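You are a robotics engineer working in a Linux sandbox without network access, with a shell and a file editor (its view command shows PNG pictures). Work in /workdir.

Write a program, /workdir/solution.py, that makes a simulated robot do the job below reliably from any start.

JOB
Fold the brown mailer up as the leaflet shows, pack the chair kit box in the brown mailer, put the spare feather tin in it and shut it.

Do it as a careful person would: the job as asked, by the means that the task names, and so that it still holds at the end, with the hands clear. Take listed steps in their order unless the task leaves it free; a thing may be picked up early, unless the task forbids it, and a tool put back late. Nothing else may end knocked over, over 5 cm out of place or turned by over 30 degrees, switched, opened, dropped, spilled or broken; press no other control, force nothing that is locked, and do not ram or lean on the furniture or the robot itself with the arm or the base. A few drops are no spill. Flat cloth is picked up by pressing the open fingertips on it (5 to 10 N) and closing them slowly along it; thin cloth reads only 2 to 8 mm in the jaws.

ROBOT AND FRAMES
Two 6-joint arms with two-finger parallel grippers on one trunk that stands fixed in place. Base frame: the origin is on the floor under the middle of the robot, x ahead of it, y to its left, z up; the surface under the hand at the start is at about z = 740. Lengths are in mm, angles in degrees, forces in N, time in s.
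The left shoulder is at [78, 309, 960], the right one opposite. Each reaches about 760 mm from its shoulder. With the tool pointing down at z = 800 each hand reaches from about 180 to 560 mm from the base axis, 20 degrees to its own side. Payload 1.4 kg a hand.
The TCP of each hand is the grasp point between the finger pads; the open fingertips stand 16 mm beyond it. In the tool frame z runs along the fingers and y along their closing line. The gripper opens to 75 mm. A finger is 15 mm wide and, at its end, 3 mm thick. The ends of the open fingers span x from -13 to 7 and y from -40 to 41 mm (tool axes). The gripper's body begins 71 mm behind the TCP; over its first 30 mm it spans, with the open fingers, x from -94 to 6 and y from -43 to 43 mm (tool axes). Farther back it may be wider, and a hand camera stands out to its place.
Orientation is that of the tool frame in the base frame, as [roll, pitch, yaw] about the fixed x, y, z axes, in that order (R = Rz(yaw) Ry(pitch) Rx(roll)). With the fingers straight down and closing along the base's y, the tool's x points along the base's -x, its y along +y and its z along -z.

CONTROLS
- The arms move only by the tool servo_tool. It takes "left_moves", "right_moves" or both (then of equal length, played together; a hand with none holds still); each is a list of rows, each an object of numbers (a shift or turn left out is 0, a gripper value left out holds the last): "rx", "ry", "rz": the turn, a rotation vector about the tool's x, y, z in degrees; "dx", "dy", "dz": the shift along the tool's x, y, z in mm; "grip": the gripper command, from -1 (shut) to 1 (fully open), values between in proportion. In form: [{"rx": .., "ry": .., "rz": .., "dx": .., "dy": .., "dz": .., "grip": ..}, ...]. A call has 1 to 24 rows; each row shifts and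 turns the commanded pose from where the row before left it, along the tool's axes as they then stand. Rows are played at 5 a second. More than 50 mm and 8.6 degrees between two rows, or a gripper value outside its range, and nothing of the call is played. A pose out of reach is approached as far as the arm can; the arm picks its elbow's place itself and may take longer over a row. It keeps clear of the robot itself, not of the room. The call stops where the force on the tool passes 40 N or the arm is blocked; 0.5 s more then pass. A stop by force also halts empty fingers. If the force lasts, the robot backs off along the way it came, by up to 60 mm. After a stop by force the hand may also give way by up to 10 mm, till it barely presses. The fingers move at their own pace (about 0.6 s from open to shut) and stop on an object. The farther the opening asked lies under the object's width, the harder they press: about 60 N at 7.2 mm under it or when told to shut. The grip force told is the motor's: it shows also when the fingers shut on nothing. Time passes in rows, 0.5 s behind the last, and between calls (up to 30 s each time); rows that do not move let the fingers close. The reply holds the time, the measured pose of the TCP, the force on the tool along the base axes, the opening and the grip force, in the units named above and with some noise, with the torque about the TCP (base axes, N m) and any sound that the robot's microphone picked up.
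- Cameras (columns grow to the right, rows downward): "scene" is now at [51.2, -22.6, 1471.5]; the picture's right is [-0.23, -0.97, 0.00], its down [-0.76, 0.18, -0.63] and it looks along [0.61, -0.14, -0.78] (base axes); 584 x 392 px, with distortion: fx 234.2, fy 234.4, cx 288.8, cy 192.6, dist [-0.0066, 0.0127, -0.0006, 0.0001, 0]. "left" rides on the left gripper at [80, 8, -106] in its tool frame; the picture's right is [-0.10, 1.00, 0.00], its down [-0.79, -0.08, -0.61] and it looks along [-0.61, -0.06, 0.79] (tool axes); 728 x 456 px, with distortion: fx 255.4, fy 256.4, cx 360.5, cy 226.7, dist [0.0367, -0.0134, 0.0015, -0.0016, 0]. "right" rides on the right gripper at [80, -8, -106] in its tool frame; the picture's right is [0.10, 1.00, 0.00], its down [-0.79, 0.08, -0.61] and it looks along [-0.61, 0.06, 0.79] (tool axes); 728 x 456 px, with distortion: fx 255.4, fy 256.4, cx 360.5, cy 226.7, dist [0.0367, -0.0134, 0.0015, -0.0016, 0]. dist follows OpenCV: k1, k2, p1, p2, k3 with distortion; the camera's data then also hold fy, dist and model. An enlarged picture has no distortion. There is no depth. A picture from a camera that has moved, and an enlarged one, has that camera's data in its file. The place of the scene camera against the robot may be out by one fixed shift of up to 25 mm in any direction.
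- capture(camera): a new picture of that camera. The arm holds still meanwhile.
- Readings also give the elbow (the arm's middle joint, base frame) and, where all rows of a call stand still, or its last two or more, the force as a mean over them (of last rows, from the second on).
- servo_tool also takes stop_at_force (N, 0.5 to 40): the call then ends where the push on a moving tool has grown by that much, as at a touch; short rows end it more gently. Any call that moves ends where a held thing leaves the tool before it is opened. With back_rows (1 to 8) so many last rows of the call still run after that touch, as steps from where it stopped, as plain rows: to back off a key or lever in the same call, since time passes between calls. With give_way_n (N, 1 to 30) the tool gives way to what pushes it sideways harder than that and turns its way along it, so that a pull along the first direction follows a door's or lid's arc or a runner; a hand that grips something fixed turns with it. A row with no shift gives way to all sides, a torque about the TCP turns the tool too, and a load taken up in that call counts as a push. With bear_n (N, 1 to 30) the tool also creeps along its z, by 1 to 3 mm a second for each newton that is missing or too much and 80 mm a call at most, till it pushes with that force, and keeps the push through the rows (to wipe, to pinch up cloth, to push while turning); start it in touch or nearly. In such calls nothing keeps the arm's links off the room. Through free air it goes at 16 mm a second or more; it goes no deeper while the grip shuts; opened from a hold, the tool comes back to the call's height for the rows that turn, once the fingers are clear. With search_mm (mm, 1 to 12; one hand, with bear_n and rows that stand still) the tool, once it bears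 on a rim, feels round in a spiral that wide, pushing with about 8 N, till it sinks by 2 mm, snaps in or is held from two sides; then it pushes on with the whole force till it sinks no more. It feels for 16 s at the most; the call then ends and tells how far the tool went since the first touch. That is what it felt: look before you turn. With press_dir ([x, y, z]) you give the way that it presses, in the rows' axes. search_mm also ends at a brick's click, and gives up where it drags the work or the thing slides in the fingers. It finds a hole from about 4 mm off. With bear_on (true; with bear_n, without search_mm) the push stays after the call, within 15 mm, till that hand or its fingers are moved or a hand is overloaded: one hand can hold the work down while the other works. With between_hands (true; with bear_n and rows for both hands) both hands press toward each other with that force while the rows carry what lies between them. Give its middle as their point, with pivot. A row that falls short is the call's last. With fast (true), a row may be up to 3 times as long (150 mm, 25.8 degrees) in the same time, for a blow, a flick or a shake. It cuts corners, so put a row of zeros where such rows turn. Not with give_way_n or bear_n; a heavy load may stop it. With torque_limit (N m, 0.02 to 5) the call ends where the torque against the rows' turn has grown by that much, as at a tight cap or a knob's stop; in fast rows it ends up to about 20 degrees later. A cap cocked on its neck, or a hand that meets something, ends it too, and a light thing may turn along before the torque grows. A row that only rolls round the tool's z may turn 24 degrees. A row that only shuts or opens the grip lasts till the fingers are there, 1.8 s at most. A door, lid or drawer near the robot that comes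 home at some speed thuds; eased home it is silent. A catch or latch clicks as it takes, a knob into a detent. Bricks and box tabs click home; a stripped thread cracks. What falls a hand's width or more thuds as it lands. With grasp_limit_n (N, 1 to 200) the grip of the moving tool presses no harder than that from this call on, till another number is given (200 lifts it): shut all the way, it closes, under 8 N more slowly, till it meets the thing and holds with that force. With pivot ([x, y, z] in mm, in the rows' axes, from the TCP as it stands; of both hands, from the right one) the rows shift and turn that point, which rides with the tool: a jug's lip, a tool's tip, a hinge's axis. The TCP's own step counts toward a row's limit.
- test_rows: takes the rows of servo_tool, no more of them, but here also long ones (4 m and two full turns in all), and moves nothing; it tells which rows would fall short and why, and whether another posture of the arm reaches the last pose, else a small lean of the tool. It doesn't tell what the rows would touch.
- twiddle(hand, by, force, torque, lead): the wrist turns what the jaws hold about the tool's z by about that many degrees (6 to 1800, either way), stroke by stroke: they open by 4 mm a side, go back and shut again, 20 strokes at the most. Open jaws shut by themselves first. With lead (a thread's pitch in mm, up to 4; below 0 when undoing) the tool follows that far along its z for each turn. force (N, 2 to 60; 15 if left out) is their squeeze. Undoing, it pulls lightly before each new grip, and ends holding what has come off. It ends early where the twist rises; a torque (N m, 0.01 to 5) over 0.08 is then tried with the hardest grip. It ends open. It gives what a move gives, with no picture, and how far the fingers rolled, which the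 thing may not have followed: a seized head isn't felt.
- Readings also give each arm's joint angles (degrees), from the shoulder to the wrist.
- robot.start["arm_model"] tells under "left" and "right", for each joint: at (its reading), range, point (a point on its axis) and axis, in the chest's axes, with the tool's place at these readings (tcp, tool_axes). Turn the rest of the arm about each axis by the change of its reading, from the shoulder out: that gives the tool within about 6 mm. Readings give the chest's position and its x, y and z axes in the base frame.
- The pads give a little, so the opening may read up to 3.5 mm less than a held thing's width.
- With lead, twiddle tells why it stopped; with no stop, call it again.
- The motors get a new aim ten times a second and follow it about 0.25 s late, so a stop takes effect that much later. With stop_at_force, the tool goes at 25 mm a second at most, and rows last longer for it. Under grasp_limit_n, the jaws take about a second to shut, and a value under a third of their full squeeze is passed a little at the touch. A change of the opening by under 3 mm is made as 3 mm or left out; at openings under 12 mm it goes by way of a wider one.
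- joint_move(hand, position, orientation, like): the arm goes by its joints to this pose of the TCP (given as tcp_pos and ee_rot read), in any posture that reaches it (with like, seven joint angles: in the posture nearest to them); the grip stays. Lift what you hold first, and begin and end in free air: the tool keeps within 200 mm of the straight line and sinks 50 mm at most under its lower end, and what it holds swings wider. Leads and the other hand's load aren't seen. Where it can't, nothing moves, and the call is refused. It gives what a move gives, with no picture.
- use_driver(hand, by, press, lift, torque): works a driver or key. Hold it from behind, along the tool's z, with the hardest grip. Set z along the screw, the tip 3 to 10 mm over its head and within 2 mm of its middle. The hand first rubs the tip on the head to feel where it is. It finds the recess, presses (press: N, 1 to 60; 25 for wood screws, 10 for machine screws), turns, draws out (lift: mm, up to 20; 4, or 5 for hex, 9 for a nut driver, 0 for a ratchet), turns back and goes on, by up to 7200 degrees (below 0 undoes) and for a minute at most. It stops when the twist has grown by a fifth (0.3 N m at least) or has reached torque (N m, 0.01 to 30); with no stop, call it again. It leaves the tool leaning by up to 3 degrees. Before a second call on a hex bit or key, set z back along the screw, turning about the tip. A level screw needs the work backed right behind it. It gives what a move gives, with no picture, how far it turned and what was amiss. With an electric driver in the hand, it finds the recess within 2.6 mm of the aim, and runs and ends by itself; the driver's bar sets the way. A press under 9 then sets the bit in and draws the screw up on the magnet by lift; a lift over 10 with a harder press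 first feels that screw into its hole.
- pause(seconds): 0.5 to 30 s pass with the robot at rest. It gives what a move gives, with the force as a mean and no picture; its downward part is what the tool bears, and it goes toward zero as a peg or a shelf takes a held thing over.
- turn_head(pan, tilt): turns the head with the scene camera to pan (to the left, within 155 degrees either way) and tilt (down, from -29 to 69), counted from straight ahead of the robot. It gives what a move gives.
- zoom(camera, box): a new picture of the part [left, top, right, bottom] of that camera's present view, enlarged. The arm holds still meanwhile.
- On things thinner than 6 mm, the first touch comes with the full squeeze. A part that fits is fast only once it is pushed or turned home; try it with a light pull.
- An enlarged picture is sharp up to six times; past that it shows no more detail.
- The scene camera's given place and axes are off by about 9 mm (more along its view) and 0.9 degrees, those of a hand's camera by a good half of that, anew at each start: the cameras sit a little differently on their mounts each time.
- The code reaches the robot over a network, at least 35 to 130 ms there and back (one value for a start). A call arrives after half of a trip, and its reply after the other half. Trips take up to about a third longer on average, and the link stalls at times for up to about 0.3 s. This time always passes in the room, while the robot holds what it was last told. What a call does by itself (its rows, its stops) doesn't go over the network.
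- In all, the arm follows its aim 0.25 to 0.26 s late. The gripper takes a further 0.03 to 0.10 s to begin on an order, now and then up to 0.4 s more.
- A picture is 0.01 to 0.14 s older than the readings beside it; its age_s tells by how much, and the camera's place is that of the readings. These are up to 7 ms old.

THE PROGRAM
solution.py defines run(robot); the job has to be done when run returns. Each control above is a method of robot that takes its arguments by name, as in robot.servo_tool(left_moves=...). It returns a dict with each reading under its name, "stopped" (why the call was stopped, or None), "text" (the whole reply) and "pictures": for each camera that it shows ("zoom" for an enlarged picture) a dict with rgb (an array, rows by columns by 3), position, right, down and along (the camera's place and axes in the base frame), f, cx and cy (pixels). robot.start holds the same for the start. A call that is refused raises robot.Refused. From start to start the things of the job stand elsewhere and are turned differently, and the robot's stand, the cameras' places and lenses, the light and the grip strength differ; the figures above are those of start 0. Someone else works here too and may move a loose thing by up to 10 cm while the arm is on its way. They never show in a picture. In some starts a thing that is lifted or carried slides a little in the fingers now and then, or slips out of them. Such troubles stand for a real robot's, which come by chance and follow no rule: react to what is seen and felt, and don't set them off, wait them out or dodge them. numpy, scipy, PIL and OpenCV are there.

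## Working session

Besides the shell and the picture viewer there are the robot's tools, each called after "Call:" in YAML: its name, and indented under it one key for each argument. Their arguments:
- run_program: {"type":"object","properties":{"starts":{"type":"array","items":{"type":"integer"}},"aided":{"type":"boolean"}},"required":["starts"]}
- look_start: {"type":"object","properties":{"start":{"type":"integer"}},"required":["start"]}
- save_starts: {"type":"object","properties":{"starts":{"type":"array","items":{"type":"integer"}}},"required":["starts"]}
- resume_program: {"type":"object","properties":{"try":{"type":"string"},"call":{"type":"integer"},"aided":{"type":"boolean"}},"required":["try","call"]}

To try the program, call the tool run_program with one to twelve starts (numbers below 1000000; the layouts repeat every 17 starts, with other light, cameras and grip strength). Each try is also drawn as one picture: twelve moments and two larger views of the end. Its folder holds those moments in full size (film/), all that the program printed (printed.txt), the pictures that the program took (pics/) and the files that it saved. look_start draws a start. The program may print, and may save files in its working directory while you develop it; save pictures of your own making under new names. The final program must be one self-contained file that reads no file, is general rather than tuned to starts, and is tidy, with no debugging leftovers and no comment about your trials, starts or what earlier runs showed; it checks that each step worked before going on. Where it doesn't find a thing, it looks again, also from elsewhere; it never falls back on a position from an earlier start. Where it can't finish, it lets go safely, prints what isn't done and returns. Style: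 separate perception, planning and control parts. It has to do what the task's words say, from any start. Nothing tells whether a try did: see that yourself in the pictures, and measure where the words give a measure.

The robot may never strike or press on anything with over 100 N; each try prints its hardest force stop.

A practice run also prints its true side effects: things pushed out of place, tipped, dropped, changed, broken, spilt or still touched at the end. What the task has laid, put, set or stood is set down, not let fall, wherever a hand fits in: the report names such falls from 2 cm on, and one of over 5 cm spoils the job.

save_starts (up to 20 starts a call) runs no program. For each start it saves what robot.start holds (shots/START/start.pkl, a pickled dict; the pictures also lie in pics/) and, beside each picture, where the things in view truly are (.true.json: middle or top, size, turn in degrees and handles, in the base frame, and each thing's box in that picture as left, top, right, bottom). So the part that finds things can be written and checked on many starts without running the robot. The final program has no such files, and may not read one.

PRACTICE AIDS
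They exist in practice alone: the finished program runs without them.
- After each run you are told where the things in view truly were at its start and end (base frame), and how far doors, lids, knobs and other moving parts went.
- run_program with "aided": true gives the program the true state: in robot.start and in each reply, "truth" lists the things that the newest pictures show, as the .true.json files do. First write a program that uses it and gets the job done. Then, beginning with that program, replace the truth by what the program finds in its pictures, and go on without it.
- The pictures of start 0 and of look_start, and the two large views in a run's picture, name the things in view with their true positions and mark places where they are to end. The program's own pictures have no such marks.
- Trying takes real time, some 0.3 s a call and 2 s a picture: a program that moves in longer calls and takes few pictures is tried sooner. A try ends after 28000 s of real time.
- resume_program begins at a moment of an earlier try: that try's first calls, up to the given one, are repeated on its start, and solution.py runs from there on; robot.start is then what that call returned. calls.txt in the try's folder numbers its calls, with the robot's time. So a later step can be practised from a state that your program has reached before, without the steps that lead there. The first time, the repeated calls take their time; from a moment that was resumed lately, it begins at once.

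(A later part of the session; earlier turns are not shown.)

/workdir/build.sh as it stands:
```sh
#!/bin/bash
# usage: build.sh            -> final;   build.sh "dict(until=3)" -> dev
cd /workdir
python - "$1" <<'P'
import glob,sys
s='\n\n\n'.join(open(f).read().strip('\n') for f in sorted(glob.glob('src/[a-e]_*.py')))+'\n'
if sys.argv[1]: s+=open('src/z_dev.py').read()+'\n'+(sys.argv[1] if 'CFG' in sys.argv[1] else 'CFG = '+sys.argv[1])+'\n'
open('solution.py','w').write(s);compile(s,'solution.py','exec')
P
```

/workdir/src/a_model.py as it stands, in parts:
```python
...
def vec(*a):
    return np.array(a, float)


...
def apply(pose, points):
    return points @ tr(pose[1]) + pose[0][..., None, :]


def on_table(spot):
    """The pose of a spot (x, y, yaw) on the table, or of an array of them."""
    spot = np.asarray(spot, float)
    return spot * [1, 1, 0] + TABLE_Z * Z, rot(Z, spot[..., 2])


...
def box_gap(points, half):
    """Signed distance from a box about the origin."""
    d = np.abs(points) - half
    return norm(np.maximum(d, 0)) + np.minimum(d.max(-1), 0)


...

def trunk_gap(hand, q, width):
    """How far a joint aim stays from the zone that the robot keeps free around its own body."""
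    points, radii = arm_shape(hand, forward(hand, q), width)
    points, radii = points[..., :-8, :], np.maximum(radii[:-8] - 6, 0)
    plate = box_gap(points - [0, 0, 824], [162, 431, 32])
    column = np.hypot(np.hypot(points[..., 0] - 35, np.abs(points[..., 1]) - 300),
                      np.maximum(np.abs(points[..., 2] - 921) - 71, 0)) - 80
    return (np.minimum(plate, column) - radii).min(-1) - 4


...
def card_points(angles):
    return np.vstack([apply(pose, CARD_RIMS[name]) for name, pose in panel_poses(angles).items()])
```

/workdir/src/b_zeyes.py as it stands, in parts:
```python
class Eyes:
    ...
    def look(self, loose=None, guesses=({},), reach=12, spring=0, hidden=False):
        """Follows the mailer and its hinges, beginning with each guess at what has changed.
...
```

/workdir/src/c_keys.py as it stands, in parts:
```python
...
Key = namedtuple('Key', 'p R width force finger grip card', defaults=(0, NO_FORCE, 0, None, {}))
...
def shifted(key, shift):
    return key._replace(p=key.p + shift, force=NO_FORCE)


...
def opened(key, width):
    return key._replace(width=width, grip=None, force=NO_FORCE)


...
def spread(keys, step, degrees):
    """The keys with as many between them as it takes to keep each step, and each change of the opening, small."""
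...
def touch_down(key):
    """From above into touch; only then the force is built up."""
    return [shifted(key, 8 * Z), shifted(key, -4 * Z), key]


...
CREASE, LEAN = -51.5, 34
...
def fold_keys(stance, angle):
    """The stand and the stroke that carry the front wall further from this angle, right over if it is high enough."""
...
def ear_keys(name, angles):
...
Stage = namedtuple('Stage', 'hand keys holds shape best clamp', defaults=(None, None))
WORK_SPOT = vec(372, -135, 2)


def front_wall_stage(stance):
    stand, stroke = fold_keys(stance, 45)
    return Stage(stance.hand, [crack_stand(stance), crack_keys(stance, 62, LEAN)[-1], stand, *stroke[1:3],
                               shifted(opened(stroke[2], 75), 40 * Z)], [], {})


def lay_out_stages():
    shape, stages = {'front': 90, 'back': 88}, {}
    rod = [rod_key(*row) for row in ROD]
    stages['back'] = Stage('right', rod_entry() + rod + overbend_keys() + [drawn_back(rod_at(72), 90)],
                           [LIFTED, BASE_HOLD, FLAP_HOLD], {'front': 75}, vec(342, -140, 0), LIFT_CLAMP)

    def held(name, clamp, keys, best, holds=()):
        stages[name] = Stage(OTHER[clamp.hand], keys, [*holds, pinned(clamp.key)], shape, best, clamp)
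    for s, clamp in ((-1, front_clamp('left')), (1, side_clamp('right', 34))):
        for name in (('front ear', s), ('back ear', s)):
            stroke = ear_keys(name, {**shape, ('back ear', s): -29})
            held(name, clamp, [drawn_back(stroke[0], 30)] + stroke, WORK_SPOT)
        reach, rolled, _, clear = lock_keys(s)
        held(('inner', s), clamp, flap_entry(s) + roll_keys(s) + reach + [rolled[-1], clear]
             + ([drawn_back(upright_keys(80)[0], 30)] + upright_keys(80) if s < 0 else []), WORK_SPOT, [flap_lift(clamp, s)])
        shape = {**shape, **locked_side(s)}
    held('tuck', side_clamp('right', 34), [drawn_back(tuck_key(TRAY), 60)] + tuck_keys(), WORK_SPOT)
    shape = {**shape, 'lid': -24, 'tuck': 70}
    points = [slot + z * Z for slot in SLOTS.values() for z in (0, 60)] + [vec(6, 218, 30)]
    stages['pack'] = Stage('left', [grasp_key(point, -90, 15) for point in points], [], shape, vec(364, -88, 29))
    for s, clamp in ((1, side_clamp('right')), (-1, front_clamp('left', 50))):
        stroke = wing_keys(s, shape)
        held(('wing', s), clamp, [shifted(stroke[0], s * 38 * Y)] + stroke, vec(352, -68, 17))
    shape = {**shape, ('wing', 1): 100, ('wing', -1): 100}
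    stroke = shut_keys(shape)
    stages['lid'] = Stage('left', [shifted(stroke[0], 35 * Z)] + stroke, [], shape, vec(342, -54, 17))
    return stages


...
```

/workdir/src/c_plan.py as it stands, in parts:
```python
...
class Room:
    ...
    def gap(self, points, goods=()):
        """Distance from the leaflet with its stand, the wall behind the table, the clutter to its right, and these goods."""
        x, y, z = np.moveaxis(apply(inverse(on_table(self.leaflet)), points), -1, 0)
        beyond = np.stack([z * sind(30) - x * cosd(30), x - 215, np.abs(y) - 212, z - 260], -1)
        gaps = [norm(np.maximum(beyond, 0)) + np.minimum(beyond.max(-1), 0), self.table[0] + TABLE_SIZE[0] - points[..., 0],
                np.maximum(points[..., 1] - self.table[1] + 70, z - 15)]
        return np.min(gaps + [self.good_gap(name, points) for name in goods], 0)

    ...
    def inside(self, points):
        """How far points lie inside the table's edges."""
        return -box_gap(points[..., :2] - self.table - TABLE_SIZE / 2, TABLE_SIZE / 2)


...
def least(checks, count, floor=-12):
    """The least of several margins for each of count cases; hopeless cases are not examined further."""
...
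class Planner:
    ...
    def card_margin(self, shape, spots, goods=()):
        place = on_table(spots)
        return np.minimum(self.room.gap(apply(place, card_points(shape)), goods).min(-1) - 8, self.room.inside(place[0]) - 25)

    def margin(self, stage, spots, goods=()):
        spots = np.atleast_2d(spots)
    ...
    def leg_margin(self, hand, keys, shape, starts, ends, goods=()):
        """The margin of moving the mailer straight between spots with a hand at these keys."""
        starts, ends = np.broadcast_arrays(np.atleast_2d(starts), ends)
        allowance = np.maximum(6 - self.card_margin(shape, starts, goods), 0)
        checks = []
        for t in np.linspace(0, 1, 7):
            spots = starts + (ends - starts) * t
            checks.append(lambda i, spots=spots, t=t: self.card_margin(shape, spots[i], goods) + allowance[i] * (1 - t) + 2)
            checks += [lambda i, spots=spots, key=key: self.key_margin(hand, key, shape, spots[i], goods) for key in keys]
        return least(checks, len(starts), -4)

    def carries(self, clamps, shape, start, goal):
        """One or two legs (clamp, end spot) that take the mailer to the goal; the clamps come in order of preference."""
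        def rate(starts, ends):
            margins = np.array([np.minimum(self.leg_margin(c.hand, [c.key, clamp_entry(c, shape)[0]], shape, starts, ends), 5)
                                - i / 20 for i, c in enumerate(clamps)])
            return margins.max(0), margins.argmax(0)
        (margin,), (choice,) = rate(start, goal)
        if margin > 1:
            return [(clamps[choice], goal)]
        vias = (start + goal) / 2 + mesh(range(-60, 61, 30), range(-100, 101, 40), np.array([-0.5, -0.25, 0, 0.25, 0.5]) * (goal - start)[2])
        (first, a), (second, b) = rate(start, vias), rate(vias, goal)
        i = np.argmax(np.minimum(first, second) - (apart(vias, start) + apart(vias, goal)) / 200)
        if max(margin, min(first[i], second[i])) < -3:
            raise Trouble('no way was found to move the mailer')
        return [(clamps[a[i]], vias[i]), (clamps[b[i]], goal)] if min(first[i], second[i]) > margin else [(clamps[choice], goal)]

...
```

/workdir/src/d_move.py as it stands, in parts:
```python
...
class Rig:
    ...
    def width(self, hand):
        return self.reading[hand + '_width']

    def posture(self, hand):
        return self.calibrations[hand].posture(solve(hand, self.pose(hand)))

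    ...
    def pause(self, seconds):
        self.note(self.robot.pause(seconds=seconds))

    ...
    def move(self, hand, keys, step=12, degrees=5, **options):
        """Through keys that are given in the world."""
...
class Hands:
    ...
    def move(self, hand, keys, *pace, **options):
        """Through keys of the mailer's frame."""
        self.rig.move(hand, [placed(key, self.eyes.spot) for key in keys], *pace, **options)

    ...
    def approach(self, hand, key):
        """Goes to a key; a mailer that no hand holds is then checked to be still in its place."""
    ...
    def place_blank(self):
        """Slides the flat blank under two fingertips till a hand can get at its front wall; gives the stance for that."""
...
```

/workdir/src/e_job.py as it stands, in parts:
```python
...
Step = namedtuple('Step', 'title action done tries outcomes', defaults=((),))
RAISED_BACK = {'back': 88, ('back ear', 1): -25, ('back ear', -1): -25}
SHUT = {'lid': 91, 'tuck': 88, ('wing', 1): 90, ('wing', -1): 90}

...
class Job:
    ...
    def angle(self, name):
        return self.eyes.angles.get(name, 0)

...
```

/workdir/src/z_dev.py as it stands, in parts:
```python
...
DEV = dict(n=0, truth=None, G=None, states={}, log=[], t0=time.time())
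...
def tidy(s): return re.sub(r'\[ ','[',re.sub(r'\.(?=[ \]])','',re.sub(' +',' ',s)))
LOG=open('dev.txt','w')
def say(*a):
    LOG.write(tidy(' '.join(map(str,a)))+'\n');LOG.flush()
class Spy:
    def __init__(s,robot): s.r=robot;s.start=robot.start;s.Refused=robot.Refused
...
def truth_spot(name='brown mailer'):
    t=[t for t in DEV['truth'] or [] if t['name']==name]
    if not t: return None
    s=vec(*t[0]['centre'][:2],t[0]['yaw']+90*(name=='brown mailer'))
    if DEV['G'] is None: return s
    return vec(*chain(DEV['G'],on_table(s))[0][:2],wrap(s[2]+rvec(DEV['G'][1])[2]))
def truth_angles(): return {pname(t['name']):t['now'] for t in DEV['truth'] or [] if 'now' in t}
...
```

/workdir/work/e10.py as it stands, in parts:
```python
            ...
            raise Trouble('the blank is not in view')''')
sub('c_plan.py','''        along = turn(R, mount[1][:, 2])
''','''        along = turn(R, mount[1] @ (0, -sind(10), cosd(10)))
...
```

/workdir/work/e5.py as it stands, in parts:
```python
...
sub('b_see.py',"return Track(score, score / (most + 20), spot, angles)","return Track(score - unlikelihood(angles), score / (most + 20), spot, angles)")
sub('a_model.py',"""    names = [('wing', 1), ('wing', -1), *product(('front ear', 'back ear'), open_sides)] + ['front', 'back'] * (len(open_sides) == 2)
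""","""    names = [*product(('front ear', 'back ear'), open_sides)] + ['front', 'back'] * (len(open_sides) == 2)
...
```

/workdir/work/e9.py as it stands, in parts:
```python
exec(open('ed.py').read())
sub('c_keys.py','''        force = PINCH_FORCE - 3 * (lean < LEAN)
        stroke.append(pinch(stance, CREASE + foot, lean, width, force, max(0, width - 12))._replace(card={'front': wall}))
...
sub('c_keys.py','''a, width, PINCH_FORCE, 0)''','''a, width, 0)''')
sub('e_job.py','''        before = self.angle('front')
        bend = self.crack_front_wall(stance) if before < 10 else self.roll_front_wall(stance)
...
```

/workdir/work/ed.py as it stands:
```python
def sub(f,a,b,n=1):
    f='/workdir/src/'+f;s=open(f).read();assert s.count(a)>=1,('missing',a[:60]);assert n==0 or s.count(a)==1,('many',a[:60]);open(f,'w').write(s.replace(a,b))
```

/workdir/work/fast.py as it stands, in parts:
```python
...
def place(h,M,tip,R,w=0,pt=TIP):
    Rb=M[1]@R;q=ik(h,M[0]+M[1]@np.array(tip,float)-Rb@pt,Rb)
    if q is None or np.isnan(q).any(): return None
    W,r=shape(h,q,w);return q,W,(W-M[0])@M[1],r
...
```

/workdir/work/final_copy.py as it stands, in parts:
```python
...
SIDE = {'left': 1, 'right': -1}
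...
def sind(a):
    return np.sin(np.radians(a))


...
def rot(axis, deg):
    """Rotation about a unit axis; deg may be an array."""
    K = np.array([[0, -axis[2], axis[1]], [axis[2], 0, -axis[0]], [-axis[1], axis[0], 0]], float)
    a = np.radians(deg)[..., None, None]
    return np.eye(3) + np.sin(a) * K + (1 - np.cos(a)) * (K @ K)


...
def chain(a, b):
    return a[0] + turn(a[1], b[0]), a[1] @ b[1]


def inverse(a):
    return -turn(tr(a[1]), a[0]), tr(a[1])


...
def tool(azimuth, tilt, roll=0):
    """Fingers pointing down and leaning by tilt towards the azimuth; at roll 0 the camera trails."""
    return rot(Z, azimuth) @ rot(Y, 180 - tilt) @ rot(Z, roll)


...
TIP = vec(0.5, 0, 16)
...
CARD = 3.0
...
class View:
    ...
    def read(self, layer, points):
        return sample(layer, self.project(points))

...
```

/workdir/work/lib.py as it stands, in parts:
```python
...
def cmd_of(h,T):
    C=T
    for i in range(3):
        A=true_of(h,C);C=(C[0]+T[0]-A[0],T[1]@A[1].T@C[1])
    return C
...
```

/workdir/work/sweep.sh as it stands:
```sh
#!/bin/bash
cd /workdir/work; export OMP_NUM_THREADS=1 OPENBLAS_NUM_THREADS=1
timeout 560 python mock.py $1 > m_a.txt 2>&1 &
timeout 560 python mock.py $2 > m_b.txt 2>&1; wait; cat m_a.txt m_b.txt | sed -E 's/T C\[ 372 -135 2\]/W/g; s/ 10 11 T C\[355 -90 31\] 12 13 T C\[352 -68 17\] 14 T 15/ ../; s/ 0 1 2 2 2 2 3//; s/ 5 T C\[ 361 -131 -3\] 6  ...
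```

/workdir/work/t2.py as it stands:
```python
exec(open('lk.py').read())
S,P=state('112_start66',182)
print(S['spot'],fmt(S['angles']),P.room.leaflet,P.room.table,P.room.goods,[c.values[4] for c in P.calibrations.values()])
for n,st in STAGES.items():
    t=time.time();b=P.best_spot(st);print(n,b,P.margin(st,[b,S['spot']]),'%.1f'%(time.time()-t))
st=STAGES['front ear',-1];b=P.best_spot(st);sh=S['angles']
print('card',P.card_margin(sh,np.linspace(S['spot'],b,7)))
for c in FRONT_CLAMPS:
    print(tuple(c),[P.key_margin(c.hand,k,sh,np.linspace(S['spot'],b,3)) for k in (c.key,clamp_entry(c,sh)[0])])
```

```bash
cd /workdir/work; python - <<'P'
exec(open('ed.py').read())
sub('c_keys.py',"""    shape, stages = {'front': 90, 'back': 88}, {}
""","""    shape, stages = {'front': 90, **RAISED_BACK}, {}
""")
sub('c_keys.py',"stroke = ear_keys(name, {**shape, ('back ear', s): -29})","stroke = ear_keys(name, shape)")
sub('c_keys.py',"""WORK_SPOT = vec(372, -135, 2)
""","""WORK_SPOT = vec(372, -135, 2)
RAISED_BACK = {'back': 88, ('back ear', 1): -30, ('back ear', -1): -30}
""")
sub('e_job.py',"RAISED_BACK = {'back': 88, ('back ear', 1): -25, ('back ear', -1): -25}\n","")
sub('c_keys.py',"shifted(opened(stroke[2], 75), 40 * Z)], [], {})","shifted(opened(stroke[2], 75), 40 * Z)], [], {'front': 55})")
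sub('c_plan.py',"""        place = on_table(spots)
        return np.minimum(self.room.gap(apply(place, card_points(shape)), goods).min(-1) - 8, self.room.inside(place[0]) - 25)
""","""        place = on_table(spots)
        points = apply(place, card_points(shape))
        return np.minimum(np.minimum(self.room.gap(points, goods) - 8, plate_gap(points)).min(-1), self.room.inside(place[0]) - 25)
""")
sub('a_model.py',"""def trunk_gap(hand, q, width):""","""def plate_gap(points):
    return box_gap(points - [0, 0, 824], [162, 431, 32])


def trunk_gap(hand, q, width):""")
sub('a_model.py',"""    plate = box_gap(points - [0, 0, 824], [162, 431, 32])
""","")
sub('a_model.py',"np.minimum(plate, column)","np.minimum(plate_gap(points), column)")
sub('c_plan.py',"return least(checks, len(starts), -4)","return least(checks, len(starts), -9)")
sub('c_plan.py',"if max(margin, min(first[i], second[i])) < -3:","if max(margin, min(first[i], second[i])) < -8:")
P
timeout 300 python t2.py; grep -h "look" ../runs/1[01]*/dev.txt | grep -E "ba(8[5-9]|9[0-9])" | grep -oE "[lr]be-[0-9]+(\(-?[0-9]+\))?" | sort | uniq -c | sort -k1nr | head -30 | paste -sd' '
```

```text
[ 321.4 -169.    -2.2] fro58 bac96 lbe-34 rbe-35 lfe-2 rfe-2 [422.  190.3   2. ] [ 104.  -650.7] {'kit': array([332.5, 212.8, -72. ]), 'tin': array([197.5,  94.3,   0. ])} [array([ 7.4, -0.3,  7.8,  0. , -1.3, -0.1]), array([-7.4,  0.3,  4.6,  0.2, -0.9,  0.2])]
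back [ 314. -175.   -7.] [10.  -3.3] 0.6
('front ear', -1) [ 352. -136.    7.] [ 10.  -10.2] 0.7
('back ear', -1) [ 325. -136.    0.] [10. 10.] 0.4
('inner', -1) [ 344. -136.    2.] [  3.7 -25.2] 0.7
('front ear', 1) [ 389. -170.   23.] [ 10. -28.] 0.6
('back ear', 1) [ 324. -361.    7.] [  9.6 -94.7] 0.5
('inner', 1) [ 383. -190.    9.] [  9.3 -24.9] 0.6
tuck [ 367. -141.    4.] [ 10. -28.] 0.7
pack [369. -89.  32.] [ 10.  -17.9] 0.3
('wing', 1) [357. -79.  15.] [10.   1.9] 0.7
('wing', -1) [352. -68.  17.] [10. 10.] 0.0
lid [342. -54.  17.] [ 10.  -11.8] 0.1
card [22.2 18.6 16.9 15.5 14.2 12.8 11.4]
('left', 'front', 62, 26, 0) [array([11.7, 15.6, 18.9]), array([34.9, 42.9, 50.4])]
('left', 'front', -45, 26, 0) [array([19.6, 22.6, 25.1]), array([32.4, 38.3, 40.1])]
('right', 'front', 62, 26, 0) [array([-25.9, -23.8, -22.4]), array([23.7, 24.6, 23.9])]
('right', 'front', -45, 26, 0) [array([-13.4, -17.8, -22. ]), array([29.9, 34.3, 33.1])]
('left', 'front', 62, 26, 180) [array([-28.4, -31.6, -34.8]), array([-30.5, -33.9, -37.1])]
('left', 'front', -45, 26, 180) [array([-36.9, -39.5, -42. ]), array([-38.7, -41.3, -43.9])]
('right', 'front', 62, 26, 180) [array([21.9, 23.7, 24. ]), array([21.8, 28. , 34.8])]
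('right', 'front', -45, 26, 180) [array([-26.6, -27.8, -28.9]), array([-4.3, -6.8, -9. ])]
('left', 'front', 62, 5, 0) [array([ 8. , 11.2, 14.4]), array([29.2, 30.3, 31.1])]
('left', 'front', -45, 5, 0) [array([-11.8, -11.8, -11.8]), array([-11.8, -11.8, -11.8])]
('right', 'front', 62, 5, 0) [array([-25.8, -28. , -30. ]), array([24.8, 22.9, 21.2])]
('right', 'front', -45, 5, 0) [array([16.6, 12.7,  7.2]), array([44.4, 44.2, 43. ])]
('left', 'front', 62, 5, 180) [array([-30.5, -33.5, -36.5]), array([-32.5, -35.6, -38.7])]
('left', 'front', -45, 5, 180) [array([-37.4, -39.9, -42.3]), array([-39.1, -41.7, -44.2])]
('right', 'front', 62, 5, 180) [array([-5.3, -3.7,  0.2]), array([23.6, 26.9, 29.5])]
('right', 'front', -45, 5, 180) [array([-22.5, -25.1, -27.5]), array([-2.3,  2.1,  6.5])]
     48 lbe-34      47 lbe-32      33 lbe-35      30 lbe-36      29 rbe-36      21 rbe-32      20 lbe-33      18 lbe-38      17 rbe-35      15 lbe-29      15 lbe-30      14 lbe-37      12 lbe-31      10 rbe-30      10 rbe-31       9 rbe-34       8 rbe-29       6 lbe-22       6 lbe-35(-32)       5 lbe-20       5 lbe-28       4 lbe-18       4 lbe-22(-19)       4 lbe-26       4 lbe-29(-23)       4 lbe-30(-24)       4 lbe-32(-29)       4 lbe-35(-31)       3 lbe-35(-30)       2 lbe-30(-25)
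```

```bash
cd /workdir/work; sed -i "s/('back ear', 1): -30, ('back ear', -1): -30/('back ear', 1): -33, ('back ear', -1): -33/" ../src/c_keys.py; cd ..; ./build.sh; cp solution.py work/final_copy.py; OFF="8 4" work/sweep.sh "0 1 2 3 4 5 6 7 8" "9 10 11 12 13 14 15 16"
```

```text
0 ASIDE-tin[([520., 188]), ([358., 260])] T C[ 350 -141 0] 4 T 5 6 T C[ 367 -136 2] 7 T 8 9 10 11 T C[359 -89 31] 12 13 T C[357 -74 15] 14 T 15 | todo 0 t=694 n=226 cpu 25 
1 T C[ 434 -224 -50] T C[ 342 -140 0] T 4 ASIDE-tin[([489., 240]), ([358., 260])] W 5 T C[ 366 -136 -3] 6 7 W T 8 T C[ 366 -136 5] 9 W 10 11 T C[359 -89 31] 12 13 T C[357 -74 15] 14 T 15 | todo 0 t=723 n=234 cpu 29 
2 T 4 W 5 T C[ 366 -136 -3] 6 7 W T 8 ASIDE-tin[([352., 320]), ([242., 111])] ASIDE-tin[([352., 320]), ([278., 200])] T C[ 344 -136 16] 9 W 10 11 T C[359 -89 31] 12 13 T C[357 -74 15] 14 T 15 | todo 0 t=747 n=246 cpu 32 
3 T C[ 342 -140 0] 4 W 5 T C[ 366 -136 -3] 6 T C[ 386 -124 -3] 7 W T 8 T C[ 338 -197 16] 9 W 10 11 T C[359 -89 31] 12 13 T C[357 -74 15] 14 T 15 | todo 0 t=696 n=226 cpu 27 
4 ASIDE-kit[([312., 320]), ([264., 205])] T C[ 342 -140 0] 4 W 5 T C[ 366 -136 -3] 6 7 W T 8 T C[ 349 -141 14] 9 W 10 11 T C[359 -89 31] 12 13 T C[357 -74 15] 14 T 15 | todo 0 t=699 n=230 cpu 27 
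5 T C[ 342 -140 0] 4 W 5 T C[ 366 -136 -3] 6 T C[ 386 -124 -3] 7 W T 8 ASIDE-tin[([352., 320]), ([232., 113])] ASIDE-tin[([352., 320]), ([278., 200])] T C[ 353 -136 16] 9 W 10 11 T C[359 -89 31] 12 13 T C[357 -74 15] 14 T 15 | todo 0 t=742 n=246 cpu 33 
6 ASIDE-tin[([452., 300]), ([483., -35])] ASIDE-tin[([452., 300]), ([478., 200])] T C[ 333 -146 -3] T 4 W 5 T C[ 366 -136 -3] 6 7 W T 8 9 10 11 T C[359 -89 31] 12 13 T C[357 -74 15] 14 T 15 | todo 0 t=739 n=240 cpu 26 
7 T C[ 342 -140 0] 4 W 5 T C[ 366 -136 -3] 6 T C[ 386 -124 -3] 7 W T 8 9 10 11 T C[359 -89 31] 12 13 T C[357 -74 15] 14 T 15 | todo 0 t=681 n=220 cpu 21 
8 T C[ 342 -140 0] T 4 ASIDE-tin[([496., 306]), ([358., 260])] W 5 T C[ 366 -136 -3] 6 7 W T 8 9 10 11 T C[359 -89 31] 12 13 T C[357 -74 15] 14 T 15 | todo 0 t=728 n=231 cpu 25 
9 ASIDE-tin[([372., 320]), ([309., 25])] ASIDE-tin[([372., 320]), ([478., 200])] T C[ 342 -140 0] 4 W 5 T C[ 366 -136 -3] 6 7 W T 8 T C[ 369 -136 5] 9 W 10 11 T C[359 -89 31] 12 13 T C[357 -74 15] 14 T 15 | todo 0 t=713 n=233 cpu 27 
10 ASIDE-tin[([496., 104]), ([358., 260])] T C[ 342 -140 0] T 4 W 5 T C[ 366 -136 -3] 6 7 ASIDE-kit[([472., 300]), ([358., 260])] W 8 9 10 11 T C[359 -89 31] 12 13 T C[357 -74 15] 14 T 15 | todo 0 t=739 n=241 cpu 26 
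11 ASIDE-tin[([363., 218]), ([278., 300])] T C[ 325 -202 -5] T 4 T C[ 367 -136 4] 5 T C[ 347 -136 -3] 6 T C[ 360 -186 -4] T C[ 372 -197 -5] 7 T C[ 344 -186 -0] T C[ 377 -136 14] T 8 T C[ 333 -346 11] 9 T C[ 372 -207 0] 10 W 11 T C[359 -89 31] 12 13 T C[357 -74
12 ASIDE-tin[([241., 155]), ([318., 220])] T C[ 331 -185 -9] T 4 T C[ 367 -136 4] 5 T C[ 347 -136 -3] 6 T C[ 363 -170 -1] 7 T C[ 377 -136 12] T 8 T C[ 330 -329 11] 9 T C[ 372 -192 2] 10 W 11 T C[359 -89 31] 12 13 T C[357 -74 15] 14 T 15 | todo 0 t=763 n=249 cp
13 T C[ 342 -140 0] T 4 W 5 T C[ 366 -136 -3] 6 T C[ 386 -124 -3] 7 W T 8 T C[ 366 -141 12] 9 ASIDE-kit[([352., 320]), ([329., 179])] ASIDE-tin[([352., 320]), ([278., 200])] W 10 11 T C[359 -89 31] 12 13 T C[357 -74 15] 14 T 15 | todo 0 t=787 n=253 cpu 35 
14 T C[ 342 -140 0] 4 W 5 T C[ 366 -136 -3] 6 T C[ 386 -124 -3] 7 W T 8 T C[ 352 -185 12] 9 W 10 11 T C[359 -89 31] 12 13 T C[357 -74 15] 14 T 15 | todo 0 t=690 n=224 cpu 27 
15 T C[ 325 -146 -5] T 4 T C[ 361 -136 5] 5 T C[ 353 -141 -5] 6 T C[ 361 -148 0] 7 T C[ 391 -136 19] T 8 T C[ 350 -324 13] 9 ASIDE-kit[([332., 300]), ([209., 99])] T C[ 378 -153 4] 10 11 T C[359 -89 31] 12 13 T C[357 -74 15] 14 T 15 | todo 0 t=783 n=258 cpu 28
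16 ASIDE-tin[([352., 320]), ([383., 34])] ASIDE-tin[([352., 320]), ([278., 200])] T C[ 342 -163 -7] T 4 W 5 T C[ 366 -136 -3] 6 7 W T 8 T C[ 366 -136 14] 9 W 10 11 T C[359 -89 31] 12 13 T C[357 -74 15] 14 T 15 | todo 0 t=744 n=245 cpu 30 
```

```bash
cd /workdir; cat > work/exp1.py <<'P'
def snap(job,tag,hand):
    job.rig.robot.capture(camera='scene');T=truth_angles();s=truth_spot();P=inverse(on_table(s))
    p,R=chain(P,job.rig.posture(hand)[:2]);w=job.rig.width(hand);tips=sorted([p+R@(TIP+Y*k*w/2) for k in(1,-1)],key=lambda t:-t[0])
    lean=np.degrees(np.arcsin(abs(R[2,1])))
    print(tidy('%s wall %.0f w %.1f g %.1f lean %.0f foot %s blank du %.1f F %s'%(tag,T.get('front',-99),w,job.rig.reading[hand+'_gripper_force'],lean,(tips[0]-[CREASE,0,0])[[0,2]],(chain(inverse(on_table(DEV['s0'])),on_table(s))[0])[0],(P[1]@job.rig.reading[hand+'_force']).round())))
def test(job):
    H,rig=job.hands,job.rig
    for rep in range(2):
        stance=H.place_blank();hand=stance.hand;print(stance,job.angle('front'))
        stand,stroke=fold_keys(stance,job.angle('front'))
        H.approach(hand,shifted(stand,70*Z));DEV['s0']=truth_spot()
        H.move(hand,touch_down(stand),8,4.5,grasp_limit_n=10);snap(job,'stand',hand)
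        H.move(hand,[stand,stroke[0]],8,4.5,pinching=True);snap(job,'close',hand)
        ks=spread(stroke[:2],99,7.9)
        for a,b in zip(ks,ks[1:]):
            H.move(hand,[a,b],8,4.5,pinching=True);snap(job,'lean',hand)
        rig.pause(4);snap(job,'held',hand)
        free = opened(stroke[1], 75)
        H.move(hand, [stroke[1], free._replace(force=-6 * Z), shifted(free, 3 * Z), shifted(free, 55 * Z), shifted(opened(stand, 75), 85 * Z)], 18, pinching=True);snap(job,'free',hand)
        job.eyes.look({'front':22},[{'front':30}])
CFG=dict(resume=('112_start64',85),test=test)
P
./build.sh "$(cat work/exp1.py)"; ls runs | tail -3
```

```text
112_start64
112_start65
112_start66
```

Call:
resume_program:
  try: "112_start64"
  call: 85
  aided: true

```text
start 64: the program ran to its end; ended at 186 s after 38 calls; force stops 0; side effects: none; picture: runs/113_start64/film.png
truly, at the start (base frame, mm): brown mailer middle [357.0, -107.0, 741.0], turned -42.0 degrees; chair kit box middle [374.0, 287.0, 751.0], turned 113.0 degrees; brown mailer inside top [360.0, -104.0, 743.0], turned -42.0 degrees; spare feather tin middle [321.0, 175.0, 749.0], turned -100.0 degrees; brown mailer left lid wing middle [383.0, 94.0, 741.0], turned to 0.0 degrees (shut 90.0, open 0.0); brown mailer front wall middle [301.0, -169.0, 741.0], turned to 0.0 degrees (shut 90.0, open 0.0); brown mailer left back ear middle [322.0, 37.0, 741.0], turned to 0.0 degrees (shut 90.0, open 0.0); brown mailer left front ear middle [211.0, -86.0, 741.0], turned to -0.0 degrees (shut 90.0, open 0.0); brown mailer left outer wall middle [256.0, -16.0, 741.0], turned to -0.0 degrees (shut 90.0, open 0.0); brown mailer back wall middle [414.0, -44.0, 741.0], turned to -0.0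 degrees (shut 90.0, open 0.0); brown mailer left wall top middle [230.0, 8.0, 741.0], turned to -0.0 degrees (shut 90.0, open 0.0); brown mailer right front ear middle [393.0, -250.0, 741.0], turned to -0.0 degrees (shut 90.0, open 0.0); brown mailer left inner wall middle [204.0, 32.0, 741.0], turned to -0.0 degrees (shut 90.0, open 0.0); brown mailer right outer wall middle [458.0, -198.0, 741.0], turned to -0.0 degrees (shut 90.0, open 0.0); brown mailer tuck flap middle [522.0, 76.0, 741.0], turned to -0.0 degrees (shut 90.0, open 0.0); brown mailer lid middle [469.0, 17.0, 741.0], turned to -0.0 degrees (shut 90.0, open 0.0)
truly, at the end (base frame, mm): brown mailer middle [321.0, -117.0, 742.0], turned -42.0 degrees; chair kit box middle [374.0, 287.0, 751.0], turned 113.0 degrees; brown mailer inside top [323.0, -114.0, 743.0], turned -42.0 degrees; spare feather tin middle [321.0, 175.0, 749.0], turned -100.0 degrees; brown mailer front wall middle [268.0, -177.0, 758.0], turned to 30.7 degrees (shut 90.0, open 0.0); brown mailer right front ear middle [361.0, -257.0, 757.0], turned to 0.1 degrees (shut 90.0, open 0.0); brown mailer right outer wall middle [423.0, -208.0, 742.0], turned to 0.7 degrees (shut 90.0, open 0.0); brown mailer right wall top middle [450.0, -231.0, 742.0], turned to -0.1 degrees (shut 90.0, open 0.0); brown mailer right inner wall middle [476.0, -255.0, 743.0], turned to -0.1 degrees (shut 90.0, open 0.0); brown mailer left front ear middle [177.0, -95.0, 757.0], turned to 0.0 degrees (shut 90.0, open 0.0); brown mailer right back ear middle [467.0, -137.0, 742.0], turned to 0.0 degrees (shut 90.0, open 0.0); brown mailer back wall middle [377.0, -54.0, 742.0], turned to -0.0 degrees (shut 90.0, open 0.0); brown mailer left outer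 wall middle [219.0, -27.0, 742.0], turned to 0.1 degrees (shut 90.0, open 0.0); brown mailer left back ear middle [284.0, 26.0, 742.0], turned to 0.1 degrees (shut 90.0, open 0.0); brown mailer left wall top middle [192.0, -4.0, 742.0], turned to -0.1 degrees (shut 90.0, open 0.0); brown mailer right lid wing middle [518.0, -70.0, 742.0], turned to 0.1 degrees (shut 90.0, open 0.0)
truly, parts that move: brown mailer left lid wing turns from 90 (shut) to 0 (open) degrees: 0 at the start, 0 to 0 on the way, 0 at the end; brown mailer front wall turns from 90 (shut) to 0 (open) degrees: 0 at the start, 0 to 57.7 on the way, 30.7 at the end; brown mailer left back ear turns from 90 (shut) to 0 (open) degrees: 0 at the start, 0 to 0.1 on the way, 0.1 at the end; brown mailer left front ear turns from 90 (shut) to 0 (open) degrees: -0 at the start, -0 to -0 on the way, 0 at the end; brown mailer left outer wall turns from 90 (shut) to 0 (open) degrees: -0 at the start, -0 to 0.2 on the way, 0.1 at the end; brown mailer back wall turns from 90 (shut) to 0 (open) degrees: -0 at the start, -0.1 to -0 on the way, -0 at the end; brown mailer left wall top turns from 90 (shut) to 0 (open) degrees: -0 at the start, -0.1 to -0 on the way, -0.1 at the end; brown mailer right front ear turns from 90 (shut) to 0 (open) degrees: -0 at the start, -0 to 0.1 on the way, 0.1 at the end
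Stance(hand='right', v=-60, tilt=0, roll=180) 22.6
stand wall 19 w 74.8 g 0.0 lean 3 foot [7.5 4.1] blank du 0.0 F [0 -1 19]
close wall 19 w 70.5 g 10.1 lean 3 foot [8.7 4.3] blank du -0.7 F [-5 -2 20]
lean wall 28 w 69.7 g 6.4 lean 10 foot [9.2 4.5] blank du -0.7 F [-6 0 20]
lean wall 38 w 68.3 g 7.5 lean 18 foot [9.2 4.4] blank du -0.7 F [-3 -1 19]
lean wall 46 w 66.2 g 6.5 lean 26 foot [8.7 4.4] blank du -0.7 F [-3 -0 17]
lean wall 52 w 59.1 g 14.1 lean 34 foot [0.7 4.8] blank du 3.5 F [-0 -1 17]
held wall 52 w 59.1 g 10.3 lean 34 foot [0.7 5 ] blank du 3.5 F [-0 -2 16]
free wall 26 w 74.5 g 0.0 lean 3 foot [5.1 87.6] blank du 3.5 F [5 -3 -0]
Stance(hand='right', v=-60, tilt=0, roll=180) 28.9
stand wall 26 w 74.5 g 0.2 lean 3 foot [10.8 4.1] blank du 0.0 F [-3 -1 19]
close wall 26 w 70.5 g 9.3 lean 3 foot [11.3 4.2] blank du 0.0 F [-6 -1 19]
lean wall 36 w 67.0 g 7.1 lean 11 foot [9.3 4.5] blank du 0.7 F [-3 -1 19]
lean wall 45 w 65.1 g 7.6 lean 19 foot [9.2 4.4] blank du 0.7 F [-2 -2 18]
lean wall 53 w 62.9 g 6.4 lean 26 foot [8.5 4.3] blank du 0.7 F [-3 -1 16]
lean wall 58 w 57.5 g 12.3 lean 34 foot [2.4 4.6] blank du 5.0 F [-3 -2 17]
held wall 58 w 57.5 g 11.6 lean 34 foot [2.4 4.5] blank du 5.0 F [-1 -1 17]
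free wall 31 w 75.1 g 0.0 lean 3 foot [6.5 87.9] blank du 5.7 F [3 -1 -1]
```

```bash
cd /workdir; cat > work/exp2.py <<'P'
def pinch(stance, u, lean, width, grip=None):
    force = vec(0, 0, -18.5) if grip is None else vec(3.5 + lean / 10, 0, -19.5 - lean / 12)
    R = tool(-90 * SIDE[stance.hand], stance.tilt, stance.roll)
    lowest_corner = 5.5 * abs(sind(stance.tilt))
    return Key(vec(u, stance.v, CARD + lowest_corner), rot(Y, lean) @ R, width, force, np.sign(R[0, 1]), grip)
CFG=dict(resume=('112_start64',85),until=3,fails=3)
P
./build.sh "$(cat work/exp2.py)"; cat > fw.sh <<'P'
#!/bin/bash
for f in /workdir/runs/$1*/dev.txt; do echo "== $f"; awk '/^STEP 2/{p=1} /^STEP 3/{exit} p' $f | awk '/TROUBLE/{print "TROUBLE",$2,$8} /roll_front_wall/ && $5>=19 && /lead \[-?[0-9]+ -?[0-9]+ -[2-9][0-9]/ {printf "w%s F%s,%s\n",$NF,$(NF-4),$(NF-2)} /look/ && $3~/\// {print $4,$5,$6,$NF,"|"}' | paste -sd' ' | sed 's/  */ /g' | cut -c1-620; done
P
chmod +x fw.sh
```

```text
(no output)
```

Call:
resume_program:
  try: "112_start64"
  call: 85
  aided: true

```text
start 64: the program ran to its end; ended at 233 s after 34 calls; force stops 0; side effects: none; picture: runs/114_start64/film.png
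truly, at the start (base frame, mm): brown mailer middle [357.0, -107.0, 741.0], turned -42.0 degrees; chair kit box middle [374.0, 287.0, 751.0], turned 113.0 degrees; brown mailer inside top [360.0, -104.0, 743.0], turned -42.0 degrees; spare feather tin middle [321.0, 175.0, 749.0], turned -100.0 degrees; brown mailer left lid wing middle [383.0, 94.0, 741.0], turned to 0.0 degrees (shut 90.0, open 0.0); brown mailer front wall middle [301.0, -169.0, 741.0], turned to 0.0 degrees (shut 90.0, open 0.0); brown mailer left back ear middle [322.0, 37.0, 741.0], turned to 0.0 degrees (shut 90.0, open 0.0); brown mailer left front ear middle [211.0, -86.0, 741.0], turned to -0.0 degrees (shut 90.0, open 0.0); brown mailer left outer wall middle [256.0, -16.0, 741.0], turned to -0.0 degrees (shut 90.0, open 0.0); brown mailer back wall middle [414.0, -44.0, 741.0], turned to -0.0 degrees (shut 90.0, open 0.0); brown mailer left wall top middle [230.0, 8.0, 741.0], turned to -0.0 degrees (shut 90.0, open 0.0); brown mailer right front ear middle [393.0, -250.0, 741.0], turned to -0.0 degrees (shut 90.0, open 0.0); brown mailer left inner wall middle [204.0, 32.0, 741.0], turned to -0.0 degrees (shut 90.0, open 0.0); brown mailer right outer wall middle [458.0, -198.0, 741.0], turned to -0.0 degrees (shut 90.0, open 0.0); brown mailer tuck flap middle [522.0, 76.0, 741.0], turned to -0.0 degrees (shut 90.0, open 0.0); brown mailer lid middle [469.0, 17.0, 741.0], turned to -0.0 degrees (shut 90.0, open 0.0)
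truly, at the end (base frame, mm): brown mailer middle [331.0, -104.0, 742.0], turned -40.0 degrees; chair kit box middle [374.0, 287.0, 751.0], turned 113.0 degrees; brown mailer inside top [333.0, -101.0, 743.0], turned -40.0 degrees; spare feather tin middle [321.0, 175.0, 749.0], turned -100.0 degrees; brown mailer front wall middle [292.0, -151.0, 772.0], turned to 73.2 degrees (shut 90.0, open 0.0); brown mailer right front ear middle [386.0, -229.0, 771.0], turned to 0.1 degrees (shut 90.0, open 0.0); brown mailer right outer wall middle [435.0, -191.0, 742.0], turned to 0.4 degrees (shut 90.0, open 0.0); brown mailer right wall top middle [463.0, -214.0, 742.0], turned to -0.1 degrees (shut 90.0, open 0.0); brown mailer back wall middle [385.0, -39.0, 742.0], turned to -0.0 degrees (shut 90.0, open 0.0); brown mailer left front ear middle [198.0, -72.0, 771.0], turned to 0.0 degrees (shut 90.0, open 0.0); brown mailer right back ear middle [478.0, -119.0, 742.0], turned to 0.1 degrees (shut 90.0, open 0.0); brown mailer right inner wall middle [490.0, -236.0, 742.0], turned to -0.1 degrees (shut 90.0, open 0.0); brown mailer left outer wall middle [226.0, -17.0, 742.0], turned to 0.3 degrees (shut 90.0, open 0.0); brown mailer left back ear middle [289.0, 38.0, 742.0], turned to 0.2 degrees (shut 90.0, open 0.0); brown mailer left wall top middle [199.0, 6.0, 742.0], turned to -0.1 degrees (shut 90.0, open 0.0); brown mailer lid middle [437.0, 24.0, 742.0], turned to 0.0 degrees (shut 90.0, open 0.0)
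truly, parts that move: brown mailer left lid wing turns from 90 (shut) to 0 (open) degrees: 0 at the start, 0 to 0 on the way, 0 at the end; brown mailer front wall turns from 90 (shut) to 0 (open) degrees: 0 at the start, 0 to 127.6 on the way, 73.2 at the end; brown mailer left back ear turns from 90 (shut) to 0 (open) degrees: 0 at the start, 0 to 0.2 on the way, 0.2 at the end; brown mailer left front ear turns from 90 (shut) to 0 (open) degrees: -0 at the start, -0 to -0 on the way, 0 at the end; brown mailer left outer wall turns from 90 (shut) to 0 (open) degrees: -0 at the start, -0 to 0.3 on the way, 0.3 at the end; brown mailer back wall turns from 90 (shut) to 0 (open) degrees: -0 at the start, -0 to 0.1 on the way, -0 at the end; brown mailer left wall top turns from 90 (shut) to 0 (open) degrees: -0 at the start, -0.1 to -0 on the way, -0.1 at the end; brown mailer right front ear turns from 90 (shut) to 0 (open) degrees: -0 at the start, -0 to 0.1 on the way, 0.1 at the end
2 2 2 2 2 GAVE UP until
```

```bash
cd /workdir; ./fw.sh 114
```

```text
== /workdir/runs/114_start64/dev.txt
w61.0 F[1,15] [321 -119 48] fr27 | w57.8 F[-8,17] [326 -113 49] fr30 | w54.5 F[-7,16] [329 -108 49] fr35 | w50.8 F[-4,16] [334 -103 50] fr39 | w4.3 F[-2,12] [333 -102 50] fr73 |
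```

```bash
cd /workdir; python - <<'P'
s=open('work/exp1.py').read()
s=s.replace("for a,b in zip(ks,ks[1:]):\n            H.move(hand,[a,b],8,4.5,pinching=True);snap(job,'lean',hand)",
"for a,b,q in zip(ks,ks[1:],(9,7,5,4)):\n            H.move(hand,[a,b],8,4.5,pinching=True,grasp_limit_n=q);snap(job,'lean',hand)").replace('range(2)','range(3)')
s=s.replace("rig.pause(4);snap(job,'held',hand)","rig.pause(4)").replace(";snap(job,'stand',hand)","").replace("print(stance,job.angle('front'))","")
open('work/exp1b.py','w').write(s)
P
./build.sh "$(cat work/exp1b.py)"
```

```text
(no output)
```

Call:
resume_program:
  try: "112_start64"
  call: 85
  aided: true

```text
start 64: the program ran to its end; ended at 208 s after 51 calls; force stops 0; side effects: none; picture: runs/115_start64/film.png
truly, at the start (base frame, mm): brown mailer middle [357.0, -107.0, 741.0], turned -42.0 degrees; chair kit box middle [374.0, 287.0, 751.0], turned 113.0 degrees; brown mailer inside top [360.0, -104.0, 743.0], turned -42.0 degrees; spare feather tin middle [321.0, 175.0, 749.0], turned -100.0 degrees; brown mailer left lid wing middle [383.0, 94.0, 741.0], turned to 0.0 degrees (shut 90.0, open 0.0); brown mailer front wall middle [301.0, -169.0, 741.0], turned to 0.0 degrees (shut 90.0, open 0.0); brown mailer left back ear middle [322.0, 37.0, 741.0], turned to 0.0 degrees (shut 90.0, open 0.0); brown mailer left front ear middle [211.0, -86.0, 741.0], turned to -0.0 degrees (shut 90.0, open 0.0); brown mailer left outer wall middle [256.0, -16.0, 741.0], turned to -0.0 degrees (shut 90.0, open 0.0); brown mailer back wall middle [414.0, -44.0, 741.0], turned to -0.0 degrees (shut 90.0, open 0.0); brown mailer left wall top middle [230.0, 8.0, 741.0], turned to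 -0.0 degrees (shut 90.0, open 0.0); brown mailer right front ear middle [393.0, -250.0, 741.0], turned to -0.0 degrees (shut 90.0, open 0.0); brown mailer left inner wall middle [204.0, 32.0, 741.0], turned to -0.0 degrees (shut 90.0, open 0.0); brown mailer right outer wall middle [458.0, -198.0, 741.0], turned to -0.0 degrees (shut 90.0, open 0.0); brown mailer tuck flap middle [522.0, 76.0, 741.0], turned to -0.0 degrees (shut 90.0, open 0.0); brown mailer lid middle [469.0, 17.0, 741.0], turned to -0.0 degrees (shut 90.0, open 0.0)
truly, at the end (base frame, mm): brown mailer middle [323.0, -115.0, 742.0], turned -41.0 degrees; chair kit box middle [374.0, 287.0, 751.0], turned 113.0 degrees; brown mailer inside top [325.0, -112.0, 743.0], turned -41.0 degrees; spare feather tin middle [321.0, 175.0, 749.0], turned -100.0 degrees; brown mailer front wall middle [271.0, -174.0, 760.0], turned to 35.4 degrees (shut 90.0, open 0.0); brown mailer right front ear middle [364.0, -254.0, 760.0], turned to 0.1 degrees (shut 90.0, open 0.0); brown mailer right outer wall middle [425.0, -205.0, 742.0], turned to 0.3 degrees (shut 90.0, open 0.0); brown mailer left front ear middle [180.0, -92.0, 760.0], turned to 0.0 degrees (shut 90.0, open 0.0); brown mailer right wall top middle [452.0, -229.0, 742.0], turned to -0.1 degrees (shut 90.0, open 0.0); brown mailer back wall middle [378.0, -52.0, 742.0], turned to -0.0 degrees (shut 90.0, open 0.0); brown mailer right back ear middle [469.0, -134.0, 742.0], turned to 0.2 degrees (shut 90.0, open 0.0); brown mailer left outer wall middle [220.0, -25.0, 742.0], turned to 0.1 degrees (shut 90.0, open 0.0); brown mailer right inner wall middle [478.0, -252.0, 742.0], turned to -0.1 degrees (shut 90.0, open 0.0); brown mailer left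 wall top middle [193.0, -2.0, 742.0], turned to -0.1 degrees (shut 90.0, open 0.0); brown mailer left back ear middle [285.0, 28.0, 742.0], turned to 0.1 degrees (shut 90.0, open 0.0); brown mailer lid middle [432.0, 10.0, 742.0], turned to -0.0 degrees (shut 90.0, open 0.0)
truly, parts that move: brown mailer left lid wing turns from 90 (shut) to 0 (open) degrees: 0 at the start, 0 to 0 on the way, 0 at the end; brown mailer front wall turns from 90 (shut) to 0 (open) degrees: 0 at the start, 0 to 64.6 on the way, 35.4 at the end; brown mailer left back ear turns from 90 (shut) to 0 (open) degrees: 0 at the start, 0 to 0.1 on the way, 0.1 at the end; brown mailer left front ear turns from 90 (shut) to 0 (open) degrees: -0 at the start, -0 to -0 on the way, 0 at the end; brown mailer left outer wall turns from 90 (shut) to 0 (open) degrees: -0 at the start, -0 to 0.3 on the way, 0.1 at the end; brown mailer back wall turns from 90 (shut) to 0 (open) degrees: -0 at the start, -0 to -0 on the way, -0 at the end; brown mailer left wall top turns from 90 (shut) to 0 (open) degrees: -0 at the start, -0.1 to -0 on the way, -0.1 at the end; brown mailer right front ear turns from 90 (shut) to 0 (open) degrees: -0 at the start, -0 to 0.1 on the way, 0.1 at the end
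close wall 19 w 70.2 g 8.7 lean 3 foot [8.3 4.3] blank du -0.7 F [-6 -2 20]
lean wall 28 w 67.0 g 7.2 lean 11 foot [6.2 4.6] blank du 0.0 F [-2 -3 19]
lean wall 36 w 63.7 g 6.6 lean 18 foot [3.6 4.5] blank du 0.7 F [-4 -1 18]
lean wall 45 w 62.9 g 3.7 lean 26 foot [4.1 4.4] blank du 0.7 F [-5 -0 18]
lean wall 52 w 59.7 g 6.1 lean 34 foot [1.2 4.7] blank du 2.1 F [-1 -2 16]
free wall 26 w 75.1 g 0.1 lean 3 foot [5.9 88.1] blank du 2.1 F [2 1 2]
close wall 27 w 67.0 g 6.9 lean 3 foot [7.8 4.5] blank du 0.7 F [-3 -2 19]
lean wall 36 w 63.7 g 6.2 lean 11 foot [6.9 4.7] blank du 0.7 F [-2 -1 18]
lean wall 44 w 59.7 g 4.9 lean 19 foot [4.1 4.6] blank du 2.2 F [-2 -2 17]
lean wall 52 w 57.0 g 7.7 lean 27 foot [1.7 4.9] blank du 3.6 F [-2 -3 16]
lean wall 59 w 56.7 g 5.0 lean 34 foot [2.2 4.7] blank du 3.6 F [-3 0 16]
free wall 31 w 74.8 g 0.1 lean 3 foot [6.9 88.4] blank du 3.6 F [-2 2 -0]
close wall 32 w 70.2 g 8.7 lean 3 foot [14.7 4.6] blank du 0.0 F [-5 -1 19]
lean wall 42 w 63.7 g 6.7 lean 11 foot [10.4 4.6] blank du 1.4 F [-2 -2 18]
lean wall 49 w 54.8 g 3.7 lean 19 foot [0.2 5.3] blank du 6.4 F [-2 -2 17]
lean wall 56 w 54.8 g 3.4 lean 27 foot [0.6 4.5] blank du 6.4 F [-6 -1 17]
lean wall 64 w 54.8 g 2.8 lean 35 foot [1.4 4.2] blank du 6.4 F [-5 -1 16]
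free wall 35 w 74.8 g 0.1 lean 3 foot [8.3 88.6] blank du 6.4 F [3 -2 -0]
```

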